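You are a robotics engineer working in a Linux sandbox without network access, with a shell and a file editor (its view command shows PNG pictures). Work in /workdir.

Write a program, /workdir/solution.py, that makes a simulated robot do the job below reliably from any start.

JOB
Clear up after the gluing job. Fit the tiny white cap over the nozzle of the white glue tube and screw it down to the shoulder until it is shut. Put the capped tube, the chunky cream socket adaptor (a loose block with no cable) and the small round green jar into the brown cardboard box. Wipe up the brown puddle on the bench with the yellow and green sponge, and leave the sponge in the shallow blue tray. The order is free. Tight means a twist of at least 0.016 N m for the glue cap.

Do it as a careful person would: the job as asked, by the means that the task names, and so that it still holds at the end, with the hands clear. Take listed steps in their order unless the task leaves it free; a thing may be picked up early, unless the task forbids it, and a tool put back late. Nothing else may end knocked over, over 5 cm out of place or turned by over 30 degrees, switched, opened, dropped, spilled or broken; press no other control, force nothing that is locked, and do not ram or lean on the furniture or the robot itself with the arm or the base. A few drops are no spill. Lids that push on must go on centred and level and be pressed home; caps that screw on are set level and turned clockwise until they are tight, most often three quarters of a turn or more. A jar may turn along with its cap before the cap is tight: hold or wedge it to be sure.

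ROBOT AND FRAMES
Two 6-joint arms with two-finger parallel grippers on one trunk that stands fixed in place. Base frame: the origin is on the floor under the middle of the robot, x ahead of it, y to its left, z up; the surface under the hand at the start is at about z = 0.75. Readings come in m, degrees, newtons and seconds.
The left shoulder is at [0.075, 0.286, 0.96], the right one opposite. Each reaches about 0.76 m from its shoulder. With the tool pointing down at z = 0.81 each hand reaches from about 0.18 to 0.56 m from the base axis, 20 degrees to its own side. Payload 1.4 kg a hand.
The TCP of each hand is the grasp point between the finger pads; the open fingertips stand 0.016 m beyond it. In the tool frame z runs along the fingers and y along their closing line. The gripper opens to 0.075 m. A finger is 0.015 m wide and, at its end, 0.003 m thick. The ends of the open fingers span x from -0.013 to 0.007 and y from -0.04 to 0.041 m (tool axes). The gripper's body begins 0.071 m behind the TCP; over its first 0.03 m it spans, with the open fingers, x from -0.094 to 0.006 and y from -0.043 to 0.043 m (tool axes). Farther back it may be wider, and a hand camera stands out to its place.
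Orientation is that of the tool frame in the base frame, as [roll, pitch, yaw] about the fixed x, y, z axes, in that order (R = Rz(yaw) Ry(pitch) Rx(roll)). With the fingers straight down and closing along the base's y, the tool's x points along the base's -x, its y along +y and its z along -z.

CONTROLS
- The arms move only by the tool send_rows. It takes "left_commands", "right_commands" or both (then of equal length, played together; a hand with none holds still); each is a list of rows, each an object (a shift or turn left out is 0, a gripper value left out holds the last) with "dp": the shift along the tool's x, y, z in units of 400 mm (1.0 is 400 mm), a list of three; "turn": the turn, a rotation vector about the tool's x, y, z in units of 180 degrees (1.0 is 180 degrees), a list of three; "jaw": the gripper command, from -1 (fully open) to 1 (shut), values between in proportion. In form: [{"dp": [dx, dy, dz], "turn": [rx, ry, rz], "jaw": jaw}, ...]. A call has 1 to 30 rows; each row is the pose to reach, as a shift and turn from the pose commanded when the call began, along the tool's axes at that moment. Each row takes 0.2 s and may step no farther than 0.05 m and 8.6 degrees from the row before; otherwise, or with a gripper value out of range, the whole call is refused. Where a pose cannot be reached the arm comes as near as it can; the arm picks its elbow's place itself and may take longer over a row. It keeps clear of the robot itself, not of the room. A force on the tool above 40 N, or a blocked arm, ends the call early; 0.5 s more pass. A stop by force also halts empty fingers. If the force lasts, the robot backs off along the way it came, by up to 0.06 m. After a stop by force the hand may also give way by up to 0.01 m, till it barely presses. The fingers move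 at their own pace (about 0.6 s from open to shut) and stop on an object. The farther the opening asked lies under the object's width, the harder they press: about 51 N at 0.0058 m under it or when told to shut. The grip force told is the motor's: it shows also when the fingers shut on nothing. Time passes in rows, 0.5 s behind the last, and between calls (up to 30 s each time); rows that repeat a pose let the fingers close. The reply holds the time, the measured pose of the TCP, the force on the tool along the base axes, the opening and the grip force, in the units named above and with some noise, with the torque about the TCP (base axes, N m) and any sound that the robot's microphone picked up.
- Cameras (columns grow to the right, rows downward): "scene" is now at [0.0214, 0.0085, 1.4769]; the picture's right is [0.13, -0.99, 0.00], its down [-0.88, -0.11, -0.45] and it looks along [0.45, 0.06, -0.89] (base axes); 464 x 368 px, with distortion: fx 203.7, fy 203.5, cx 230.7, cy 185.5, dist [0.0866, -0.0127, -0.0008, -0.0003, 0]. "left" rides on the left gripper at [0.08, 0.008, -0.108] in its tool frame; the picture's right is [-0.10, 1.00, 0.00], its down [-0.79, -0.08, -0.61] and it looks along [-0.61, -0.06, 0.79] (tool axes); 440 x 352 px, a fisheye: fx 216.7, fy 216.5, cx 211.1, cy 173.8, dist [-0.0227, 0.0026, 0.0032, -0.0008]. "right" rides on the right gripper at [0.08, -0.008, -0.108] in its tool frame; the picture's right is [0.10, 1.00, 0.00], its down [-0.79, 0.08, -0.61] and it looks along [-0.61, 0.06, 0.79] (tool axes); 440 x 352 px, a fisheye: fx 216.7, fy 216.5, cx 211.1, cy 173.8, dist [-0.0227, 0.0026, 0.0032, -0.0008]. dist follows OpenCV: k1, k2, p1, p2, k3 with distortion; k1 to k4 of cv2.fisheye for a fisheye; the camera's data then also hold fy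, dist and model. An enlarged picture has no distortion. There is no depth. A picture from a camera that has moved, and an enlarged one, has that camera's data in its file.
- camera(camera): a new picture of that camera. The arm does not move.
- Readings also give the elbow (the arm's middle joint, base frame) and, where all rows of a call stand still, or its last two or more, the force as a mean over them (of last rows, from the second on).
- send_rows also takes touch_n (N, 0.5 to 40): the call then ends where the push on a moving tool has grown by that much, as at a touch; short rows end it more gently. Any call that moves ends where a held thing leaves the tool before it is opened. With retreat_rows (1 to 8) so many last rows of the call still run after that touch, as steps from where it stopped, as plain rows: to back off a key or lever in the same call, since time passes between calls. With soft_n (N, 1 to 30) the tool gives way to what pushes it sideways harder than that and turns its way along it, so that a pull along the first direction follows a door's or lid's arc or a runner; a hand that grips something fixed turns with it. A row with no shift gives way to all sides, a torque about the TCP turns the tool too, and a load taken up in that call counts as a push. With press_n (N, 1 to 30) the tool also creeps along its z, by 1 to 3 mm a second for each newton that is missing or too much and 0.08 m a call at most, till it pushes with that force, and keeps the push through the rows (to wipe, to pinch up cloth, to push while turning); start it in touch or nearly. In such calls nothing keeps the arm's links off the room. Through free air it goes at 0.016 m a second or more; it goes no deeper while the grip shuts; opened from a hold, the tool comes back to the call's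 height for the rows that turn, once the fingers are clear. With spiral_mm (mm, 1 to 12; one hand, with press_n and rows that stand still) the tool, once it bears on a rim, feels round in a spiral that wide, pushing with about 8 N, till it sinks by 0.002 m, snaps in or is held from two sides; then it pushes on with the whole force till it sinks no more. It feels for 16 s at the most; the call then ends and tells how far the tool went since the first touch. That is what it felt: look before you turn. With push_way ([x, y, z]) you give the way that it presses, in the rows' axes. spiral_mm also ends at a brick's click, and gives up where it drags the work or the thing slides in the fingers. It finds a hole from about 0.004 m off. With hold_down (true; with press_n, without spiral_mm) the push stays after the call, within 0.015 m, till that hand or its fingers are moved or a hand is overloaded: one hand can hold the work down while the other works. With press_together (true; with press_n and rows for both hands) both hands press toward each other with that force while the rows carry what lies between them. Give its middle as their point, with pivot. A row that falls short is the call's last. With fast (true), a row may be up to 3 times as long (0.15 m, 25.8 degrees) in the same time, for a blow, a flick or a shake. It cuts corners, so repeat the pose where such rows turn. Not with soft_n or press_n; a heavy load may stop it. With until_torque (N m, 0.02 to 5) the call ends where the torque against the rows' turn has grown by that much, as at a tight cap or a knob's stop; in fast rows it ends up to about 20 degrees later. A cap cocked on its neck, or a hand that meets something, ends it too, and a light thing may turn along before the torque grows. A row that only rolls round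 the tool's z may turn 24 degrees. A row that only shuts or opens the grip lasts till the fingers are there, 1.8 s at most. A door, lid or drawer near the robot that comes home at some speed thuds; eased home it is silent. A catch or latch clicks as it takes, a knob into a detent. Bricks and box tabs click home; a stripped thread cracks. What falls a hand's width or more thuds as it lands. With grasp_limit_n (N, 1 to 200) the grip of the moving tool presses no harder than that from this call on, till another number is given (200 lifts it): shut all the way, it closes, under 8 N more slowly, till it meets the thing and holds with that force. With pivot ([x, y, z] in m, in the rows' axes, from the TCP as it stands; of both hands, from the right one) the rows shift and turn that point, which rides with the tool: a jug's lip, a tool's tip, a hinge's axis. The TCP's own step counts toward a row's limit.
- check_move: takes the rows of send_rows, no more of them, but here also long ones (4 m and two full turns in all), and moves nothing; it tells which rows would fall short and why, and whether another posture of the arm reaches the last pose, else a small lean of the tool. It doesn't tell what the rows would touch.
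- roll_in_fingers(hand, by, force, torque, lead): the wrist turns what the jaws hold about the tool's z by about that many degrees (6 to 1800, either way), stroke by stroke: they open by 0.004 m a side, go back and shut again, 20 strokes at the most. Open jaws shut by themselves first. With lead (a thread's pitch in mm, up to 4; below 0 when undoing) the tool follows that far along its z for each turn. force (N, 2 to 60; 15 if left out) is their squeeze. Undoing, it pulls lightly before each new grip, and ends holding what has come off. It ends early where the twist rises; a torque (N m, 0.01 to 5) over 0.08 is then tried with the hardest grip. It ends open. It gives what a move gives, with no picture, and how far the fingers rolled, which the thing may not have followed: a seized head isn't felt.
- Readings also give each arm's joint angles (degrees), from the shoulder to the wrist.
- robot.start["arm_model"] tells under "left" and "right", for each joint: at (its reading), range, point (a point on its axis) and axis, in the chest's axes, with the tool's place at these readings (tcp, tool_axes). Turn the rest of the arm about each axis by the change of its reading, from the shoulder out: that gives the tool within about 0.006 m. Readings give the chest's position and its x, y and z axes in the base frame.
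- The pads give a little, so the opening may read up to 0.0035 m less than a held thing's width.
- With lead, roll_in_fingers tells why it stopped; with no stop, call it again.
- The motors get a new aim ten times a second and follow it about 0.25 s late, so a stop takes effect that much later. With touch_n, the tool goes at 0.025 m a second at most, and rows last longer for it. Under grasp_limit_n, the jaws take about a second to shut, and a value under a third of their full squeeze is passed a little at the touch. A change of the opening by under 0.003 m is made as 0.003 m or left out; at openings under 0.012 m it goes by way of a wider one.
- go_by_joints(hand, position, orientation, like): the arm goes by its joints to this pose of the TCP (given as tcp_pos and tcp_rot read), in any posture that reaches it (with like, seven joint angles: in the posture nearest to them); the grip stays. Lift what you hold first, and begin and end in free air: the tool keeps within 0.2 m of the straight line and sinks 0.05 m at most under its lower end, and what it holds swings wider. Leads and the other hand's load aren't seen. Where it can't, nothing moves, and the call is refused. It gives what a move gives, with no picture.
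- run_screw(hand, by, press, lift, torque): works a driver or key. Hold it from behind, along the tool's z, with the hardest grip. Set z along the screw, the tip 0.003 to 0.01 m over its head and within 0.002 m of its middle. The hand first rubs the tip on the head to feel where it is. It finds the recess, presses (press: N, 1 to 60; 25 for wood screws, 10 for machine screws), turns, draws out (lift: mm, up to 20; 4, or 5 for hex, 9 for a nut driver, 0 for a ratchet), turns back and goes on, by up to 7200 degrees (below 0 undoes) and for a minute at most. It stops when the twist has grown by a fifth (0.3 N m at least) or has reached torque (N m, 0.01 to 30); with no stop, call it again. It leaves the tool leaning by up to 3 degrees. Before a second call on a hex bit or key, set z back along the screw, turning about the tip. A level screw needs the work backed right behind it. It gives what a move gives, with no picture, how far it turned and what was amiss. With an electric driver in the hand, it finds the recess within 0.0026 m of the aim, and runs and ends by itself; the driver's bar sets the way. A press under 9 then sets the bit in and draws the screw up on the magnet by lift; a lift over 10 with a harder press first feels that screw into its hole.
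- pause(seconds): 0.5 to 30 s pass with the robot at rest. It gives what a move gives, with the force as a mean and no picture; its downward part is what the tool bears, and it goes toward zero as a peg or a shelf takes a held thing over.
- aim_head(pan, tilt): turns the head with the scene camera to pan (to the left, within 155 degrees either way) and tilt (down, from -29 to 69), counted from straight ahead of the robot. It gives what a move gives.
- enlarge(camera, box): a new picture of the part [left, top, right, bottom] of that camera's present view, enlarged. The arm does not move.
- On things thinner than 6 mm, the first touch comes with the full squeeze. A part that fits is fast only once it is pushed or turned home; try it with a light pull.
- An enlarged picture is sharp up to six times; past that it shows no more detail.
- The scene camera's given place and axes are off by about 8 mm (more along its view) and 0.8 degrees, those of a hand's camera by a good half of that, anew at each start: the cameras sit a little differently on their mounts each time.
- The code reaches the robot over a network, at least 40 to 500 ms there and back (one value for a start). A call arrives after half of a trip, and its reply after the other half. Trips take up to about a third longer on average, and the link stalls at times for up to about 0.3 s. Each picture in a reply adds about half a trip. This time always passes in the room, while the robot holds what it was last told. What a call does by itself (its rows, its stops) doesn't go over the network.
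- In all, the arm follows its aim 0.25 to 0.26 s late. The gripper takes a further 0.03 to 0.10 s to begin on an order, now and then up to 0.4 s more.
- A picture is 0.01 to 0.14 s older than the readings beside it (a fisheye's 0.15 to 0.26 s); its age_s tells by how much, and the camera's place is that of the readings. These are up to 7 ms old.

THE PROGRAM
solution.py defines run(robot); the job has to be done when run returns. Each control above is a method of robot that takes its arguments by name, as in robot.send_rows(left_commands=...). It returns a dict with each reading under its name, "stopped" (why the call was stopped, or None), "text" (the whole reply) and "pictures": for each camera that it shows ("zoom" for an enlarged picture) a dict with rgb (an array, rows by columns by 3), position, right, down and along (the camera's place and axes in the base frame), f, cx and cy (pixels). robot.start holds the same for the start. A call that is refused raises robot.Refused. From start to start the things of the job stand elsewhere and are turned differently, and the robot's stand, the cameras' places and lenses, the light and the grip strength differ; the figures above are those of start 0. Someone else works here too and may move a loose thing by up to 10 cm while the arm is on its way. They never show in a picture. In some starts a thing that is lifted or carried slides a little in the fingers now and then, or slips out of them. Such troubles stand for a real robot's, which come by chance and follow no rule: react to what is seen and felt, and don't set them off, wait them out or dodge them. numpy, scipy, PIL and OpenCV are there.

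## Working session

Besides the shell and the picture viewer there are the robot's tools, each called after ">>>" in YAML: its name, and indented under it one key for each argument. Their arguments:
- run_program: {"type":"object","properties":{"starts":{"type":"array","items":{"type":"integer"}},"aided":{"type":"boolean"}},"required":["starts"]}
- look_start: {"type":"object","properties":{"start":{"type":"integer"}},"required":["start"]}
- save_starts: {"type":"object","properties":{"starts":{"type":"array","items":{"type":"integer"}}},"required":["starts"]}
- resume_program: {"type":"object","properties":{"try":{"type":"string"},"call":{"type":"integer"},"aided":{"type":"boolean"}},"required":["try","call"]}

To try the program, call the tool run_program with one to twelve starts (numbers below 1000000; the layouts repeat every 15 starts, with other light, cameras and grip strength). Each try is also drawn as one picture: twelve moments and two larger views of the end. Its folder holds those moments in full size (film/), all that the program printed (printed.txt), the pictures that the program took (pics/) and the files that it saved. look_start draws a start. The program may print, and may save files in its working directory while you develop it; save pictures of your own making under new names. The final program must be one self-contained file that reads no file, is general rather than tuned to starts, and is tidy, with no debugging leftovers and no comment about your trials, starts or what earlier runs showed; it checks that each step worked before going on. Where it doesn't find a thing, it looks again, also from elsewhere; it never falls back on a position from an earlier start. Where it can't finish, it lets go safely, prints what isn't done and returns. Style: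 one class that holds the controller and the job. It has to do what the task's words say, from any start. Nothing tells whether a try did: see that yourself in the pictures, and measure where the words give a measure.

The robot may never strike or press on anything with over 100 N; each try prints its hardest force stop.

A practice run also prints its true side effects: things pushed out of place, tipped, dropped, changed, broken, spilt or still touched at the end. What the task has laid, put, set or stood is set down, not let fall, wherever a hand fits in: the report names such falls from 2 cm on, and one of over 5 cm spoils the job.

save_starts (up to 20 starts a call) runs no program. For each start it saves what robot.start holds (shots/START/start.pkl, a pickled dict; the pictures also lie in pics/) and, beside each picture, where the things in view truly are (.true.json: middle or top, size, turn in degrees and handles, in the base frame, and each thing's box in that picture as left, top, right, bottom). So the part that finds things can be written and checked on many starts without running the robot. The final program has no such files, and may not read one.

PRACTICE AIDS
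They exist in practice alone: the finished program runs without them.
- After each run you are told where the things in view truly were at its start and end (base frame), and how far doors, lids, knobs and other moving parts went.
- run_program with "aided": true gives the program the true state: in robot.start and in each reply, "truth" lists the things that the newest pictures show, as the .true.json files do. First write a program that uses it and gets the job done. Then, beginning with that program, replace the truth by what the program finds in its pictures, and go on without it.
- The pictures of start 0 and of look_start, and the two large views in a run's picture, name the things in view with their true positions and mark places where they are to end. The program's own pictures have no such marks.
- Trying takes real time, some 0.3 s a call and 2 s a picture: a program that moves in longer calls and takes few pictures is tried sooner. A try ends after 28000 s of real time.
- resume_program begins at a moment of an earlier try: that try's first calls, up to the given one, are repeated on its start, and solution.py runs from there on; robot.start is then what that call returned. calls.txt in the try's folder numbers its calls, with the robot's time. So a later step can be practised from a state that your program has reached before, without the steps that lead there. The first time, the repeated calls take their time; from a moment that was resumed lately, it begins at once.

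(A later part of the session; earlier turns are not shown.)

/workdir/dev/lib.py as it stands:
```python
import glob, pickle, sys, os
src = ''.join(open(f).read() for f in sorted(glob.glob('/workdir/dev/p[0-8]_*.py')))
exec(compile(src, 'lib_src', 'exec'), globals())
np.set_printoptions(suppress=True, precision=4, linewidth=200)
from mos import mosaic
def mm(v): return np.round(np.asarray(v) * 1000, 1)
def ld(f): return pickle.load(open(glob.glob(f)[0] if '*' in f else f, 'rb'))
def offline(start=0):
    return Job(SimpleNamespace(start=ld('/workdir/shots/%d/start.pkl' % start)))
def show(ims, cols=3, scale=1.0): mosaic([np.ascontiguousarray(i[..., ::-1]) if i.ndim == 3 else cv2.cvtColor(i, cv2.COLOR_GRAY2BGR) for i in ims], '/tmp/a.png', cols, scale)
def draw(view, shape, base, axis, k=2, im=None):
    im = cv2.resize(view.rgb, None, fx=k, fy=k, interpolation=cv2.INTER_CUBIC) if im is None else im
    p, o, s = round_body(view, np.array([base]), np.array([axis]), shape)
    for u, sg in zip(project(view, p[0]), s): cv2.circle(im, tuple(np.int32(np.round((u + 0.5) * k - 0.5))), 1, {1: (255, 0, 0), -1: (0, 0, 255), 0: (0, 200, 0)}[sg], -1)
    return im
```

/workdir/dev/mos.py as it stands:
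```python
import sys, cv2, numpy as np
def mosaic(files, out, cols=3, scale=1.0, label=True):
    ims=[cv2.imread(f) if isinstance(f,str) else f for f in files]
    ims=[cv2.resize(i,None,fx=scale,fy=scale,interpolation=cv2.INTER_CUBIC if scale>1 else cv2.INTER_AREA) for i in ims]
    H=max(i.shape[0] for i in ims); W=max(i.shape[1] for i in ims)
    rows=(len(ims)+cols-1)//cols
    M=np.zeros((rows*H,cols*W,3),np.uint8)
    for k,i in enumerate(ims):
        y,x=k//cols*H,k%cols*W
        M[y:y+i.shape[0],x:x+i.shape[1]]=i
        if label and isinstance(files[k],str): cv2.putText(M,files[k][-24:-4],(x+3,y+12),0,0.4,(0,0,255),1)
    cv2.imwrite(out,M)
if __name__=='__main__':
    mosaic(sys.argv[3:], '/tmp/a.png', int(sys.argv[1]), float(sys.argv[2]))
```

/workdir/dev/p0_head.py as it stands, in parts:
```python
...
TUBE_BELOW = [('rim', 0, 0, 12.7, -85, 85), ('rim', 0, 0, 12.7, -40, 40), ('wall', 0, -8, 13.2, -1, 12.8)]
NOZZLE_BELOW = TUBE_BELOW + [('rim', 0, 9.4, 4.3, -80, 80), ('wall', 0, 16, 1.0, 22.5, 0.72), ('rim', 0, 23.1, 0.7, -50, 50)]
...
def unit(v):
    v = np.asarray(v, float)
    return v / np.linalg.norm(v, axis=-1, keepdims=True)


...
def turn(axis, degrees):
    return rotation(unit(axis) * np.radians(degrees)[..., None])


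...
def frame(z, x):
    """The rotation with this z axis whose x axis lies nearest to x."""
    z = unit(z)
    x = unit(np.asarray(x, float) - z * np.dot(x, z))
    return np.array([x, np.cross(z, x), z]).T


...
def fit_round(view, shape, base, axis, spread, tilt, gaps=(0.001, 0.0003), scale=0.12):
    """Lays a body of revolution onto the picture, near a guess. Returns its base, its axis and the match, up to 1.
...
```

View /tmp/a.png

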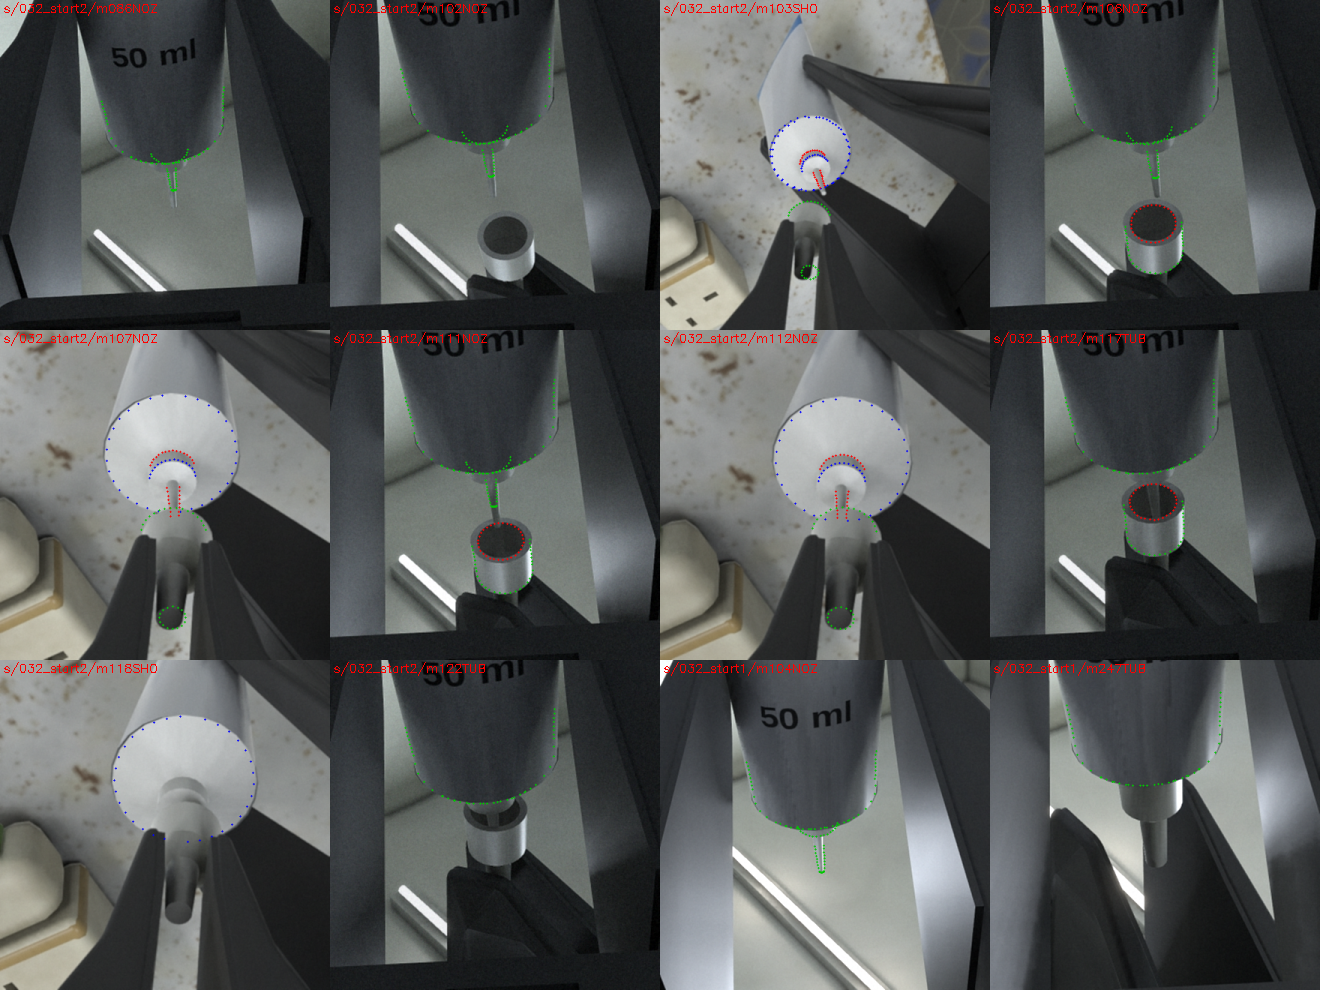

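```bash
cd /workdir/dev; cat > t5.py <<'E'
from lib import *
fs = [sorted(glob.glob('../runs/%s/f*_NOZZLE_BELOW.pkl' % r))[k] for r in ('030_start0', '032_start0', '032_start1', '032_start2') for k in (0,)]
shapes = dict(tube=TUBE_BELOW, rimonly=[('rim', 0, 0, 12.7, -85, 85)], needle=TUBE_BELOW + [('wall', 0, 16, 1.0, 22.5, 0.72), ('rim', 0, 23.1, 0.7, -50, 50)], full=NOZZLE_BELOW)
for f in fs:
    d = ld(f); view = d['view']; _, base, axis, across, depth, tilt, gaps = d['args']
    side = unit(np.cross(axis, view.pos - base)); print(f, 'dist', mm(np.linalg.norm(view.pos - base)), 'angle', np.degrees(np.arccos(unit(base - view.pos) @ axis)).round(1))
    for depth in (0.0005, 0.003):
      for name, sh in shapes.items():
        out = []
        for t in range(-12, 13, 3):
            spread = (frame(base - view.pos, view.rot[:, 0]) * (0.001, 0.004, depth)).T
            b, a, q = fit_round(view, sh, base, turn(side, t) @ axis, spread, (2, 0.001), gaps)
            out.append('%.2f(%+.0f)' % (q, (b - base) @ unit(base - view.pos) * 1000))
        print('  %-8s' % name, ' '.join(out))
E
python3 t5.py
```

```text
../runs/030_start0/f084_NOZZLE_BELOW.pkl dist 158.6 angle 54.5
  tube     0.85(-0) 0.85(-1) 0.85(-1) 0.86(-0) 0.86(-0) 0.85(+0) 0.84(+0) 0.81(+0) 0.75(+1)
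  rimonly  0.75(-1) 0.78(-0) 0.80(+0) 0.85(+0) 0.84(+0) 0.81(+1) 0.80(-0) 0.74(+1) 0.60(+1)
  needle   0.66(-0) 0.66(+0) 0.69(-0) 0.67(-0) 0.79(-0) 0.59(+0) 0.55(+0) 0.48(+0) 0.50(-0)
  full     0.60(+0) 0.66(+0) 0.63(-0) 0.62(-0) 0.73(-0) 0.53(-0) 0.47(-1) 0.52(+0) 0.47(+0)
  tube     0.82(+2) 0.82(+3) 0.87(-2) 0.85(-1) 0.87(-1) 0.85(+1) 0.84(+2) 0.81(+3) 0.77(+4)
  rimonly  0.73(+2) 0.74(+3) 0.76(+3) 0.85(+0) 0.85(+1) 0.83(+3) 0.80(+5) 0.78(+4) 0.71(+8)
  needle   0.67(-1) 0.66(+0) 0.68(+0) 0.67(-3) 0.80(-1) 0.57(+6) 0.56(+1) 0.49(+2) 0.51(-3)
  full     0.57(+2) 0.67(-2) 0.62(+0) 0.62(-3) 0.74(-1) 0.53(+8) 0.51(-4) 0.52(-1) 0.47(+1)
../runs/032_start0/f084_NOZZLE_BELOW.pkl dist 156.7 angle 53.6
  tube     0.84(+0) 0.87(-0) 0.87(+0) 0.87(+0) 0.87(-0) 0.87(-0) 0.84(+0) 0.81(+0) 0.77(+1)
  rimonly  0.76(-0) 0.82(-0) 0.85(-1) 0.88(-0) 0.88(-0) 0.87(+0) 0.86(-0) 0.80(+0) 0.66(+1)
  needle   0.64(-0) 0.68(+0) 0.68(+0) 0.67(+0) 0.70(+0) 0.58(+0) 0.55(-0) 0.48(-0) 0.41(+0)
  full     0.54(-0) 0.64(+0) 0.65(+0) 0.60(+0) 0.66(-0) 0.54(+1) 0.43(-0) 0.41(-0) 0.35(-0)
  tube     0.86(+2) 0.87(+1) 0.87(+2) 0.88(+2) 0.88(+2) 0.86(+4) 0.84(+3) 0.82(+5) 0.78(+6)
  rimonly  0.69(+9) 0.69(+9) 0.74(+7) 0.89(-1) 0.88(+1) 0.88(+2) 0.86(+3) 0.85(+6) 0.77(+7)
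  needle   0.65(+2) 0.68(+0) 0.68(+2) 0.67(+1) 0.71(+2) 0.60(+5) 0.56(+3) 0.50(+5) 0.44(+6)
  full     0.54(+1) 0.64(+2) 0.65(+0) 0.61(+1) 0.66(+2) 0.56(+4) 0.45(+3) 0.41(-0) 0.35(+0)
../runs/032_start1/f104_NOZZLE_BELOW.pkl dist 154.2 angle 52.0
  tube     0.87(+0) 0.87(+0) 0.87(+0) 0.85(+0) 0.84(+0) 0.83(+1) 0.82(+1) 0.78(+1) 0.73(+1)
  rimonly  0.84(-1) 0.85(-0) 0.86(+0) 0.85(-0) 0.88(+0) 0.91(+0) 0.91(+1) 0.87(+0) 0.74(+1)
  needle   0.68(+0) 0.70(+0) 0.69(+0) 0.66(+0) 0.67(+0) 0.52(+1) 0.50(+1) 0.43(+0) 0.39(+1)
  full     0.55(+0) 0.60(+0) 0.65(+0) 0.64(+0) 0.66(+0) 0.53(+1) 0.39(+0) 0.33(-0) 0.29(-0)
  tube     0.87(+0) 0.87(+0) 0.86(+0) 0.86(+2) 0.86(+2) 0.84(+3) 0.84(+2) 0.82(+4) 0.78(+5)
  rimonly  0.74(+5) 0.83(+1) 0.86(+1) 0.87(+3) 0.87(+3) 0.91(+1) 0.91(+1) 0.89(+4) 0.85(+6)
  needle   0.68(+1) 0.70(+0) 0.69(+0) 0.66(+2) 0.69(+2) 0.54(+3) 0.51(+2) 0.45(+4) 0.40(+5)
  full     0.55(+1) 0.60(+2) 0.65(+2) 0.63(+2) 0.68(+3) 0.55(+3) 0.41(+2) 0.33(-0) 0.30(-2)
../runs/032_start2/f086_NOZZLE_BELOW.pkl dist 166.2 angle 54.6
  tube     0.92(-0) 0.91(-0) 0.89(+0) 0.90(+0) 0.91(+0) 0.90(-0) 0.89(-0) 0.84(+0) 0.79(+0)
  rimonly  0.84(-0) 0.82(+0) 0.85(-1) 0.89(-0) 0.90(-0) 0.84(+0) 0.85(+0) 0.74(+0) 0.67(+0)
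  needle   0.66(-0) 0.69(-0) 0.70(+0) 0.70(-0) 0.71(+0) 0.58(-0) 0.57(-0) 0.49(+0) 0.46(+0)
  full     0.59(+0) 0.68(-0) 0.64(+0) 0.63(-0) 0.65(+0) 0.53(+0) 0.45(-0) 0.46(-0) 0.39(-0)
  tube     0.92(-0) 0.91(-1) 0.89(+1) 0.89(+2) 0.90(+3) 0.90(+3) 0.87(+4) 0.84(+6) 0.78(+6)
  rimonly  0.77(+4) 0.80(+4) 0.78(+6) 0.80(+5) 0.83(+5) 0.85(+4) 0.84(+4) 0.80(+6) 0.70(+6)
  needle   0.65(+2) 0.68(+1) 0.70(+1) 0.70(+2) 0.71(+3) 0.58(+4) 0.56(-2) 0.48(+6) 0.40(+3)
  full     0.59(+0) 0.67(+1) 0.65(+0) 0.63(+1) 0.67(+2) 0.55(+3) 0.46(-3) 0.46(-1) 0.39(-0)
```

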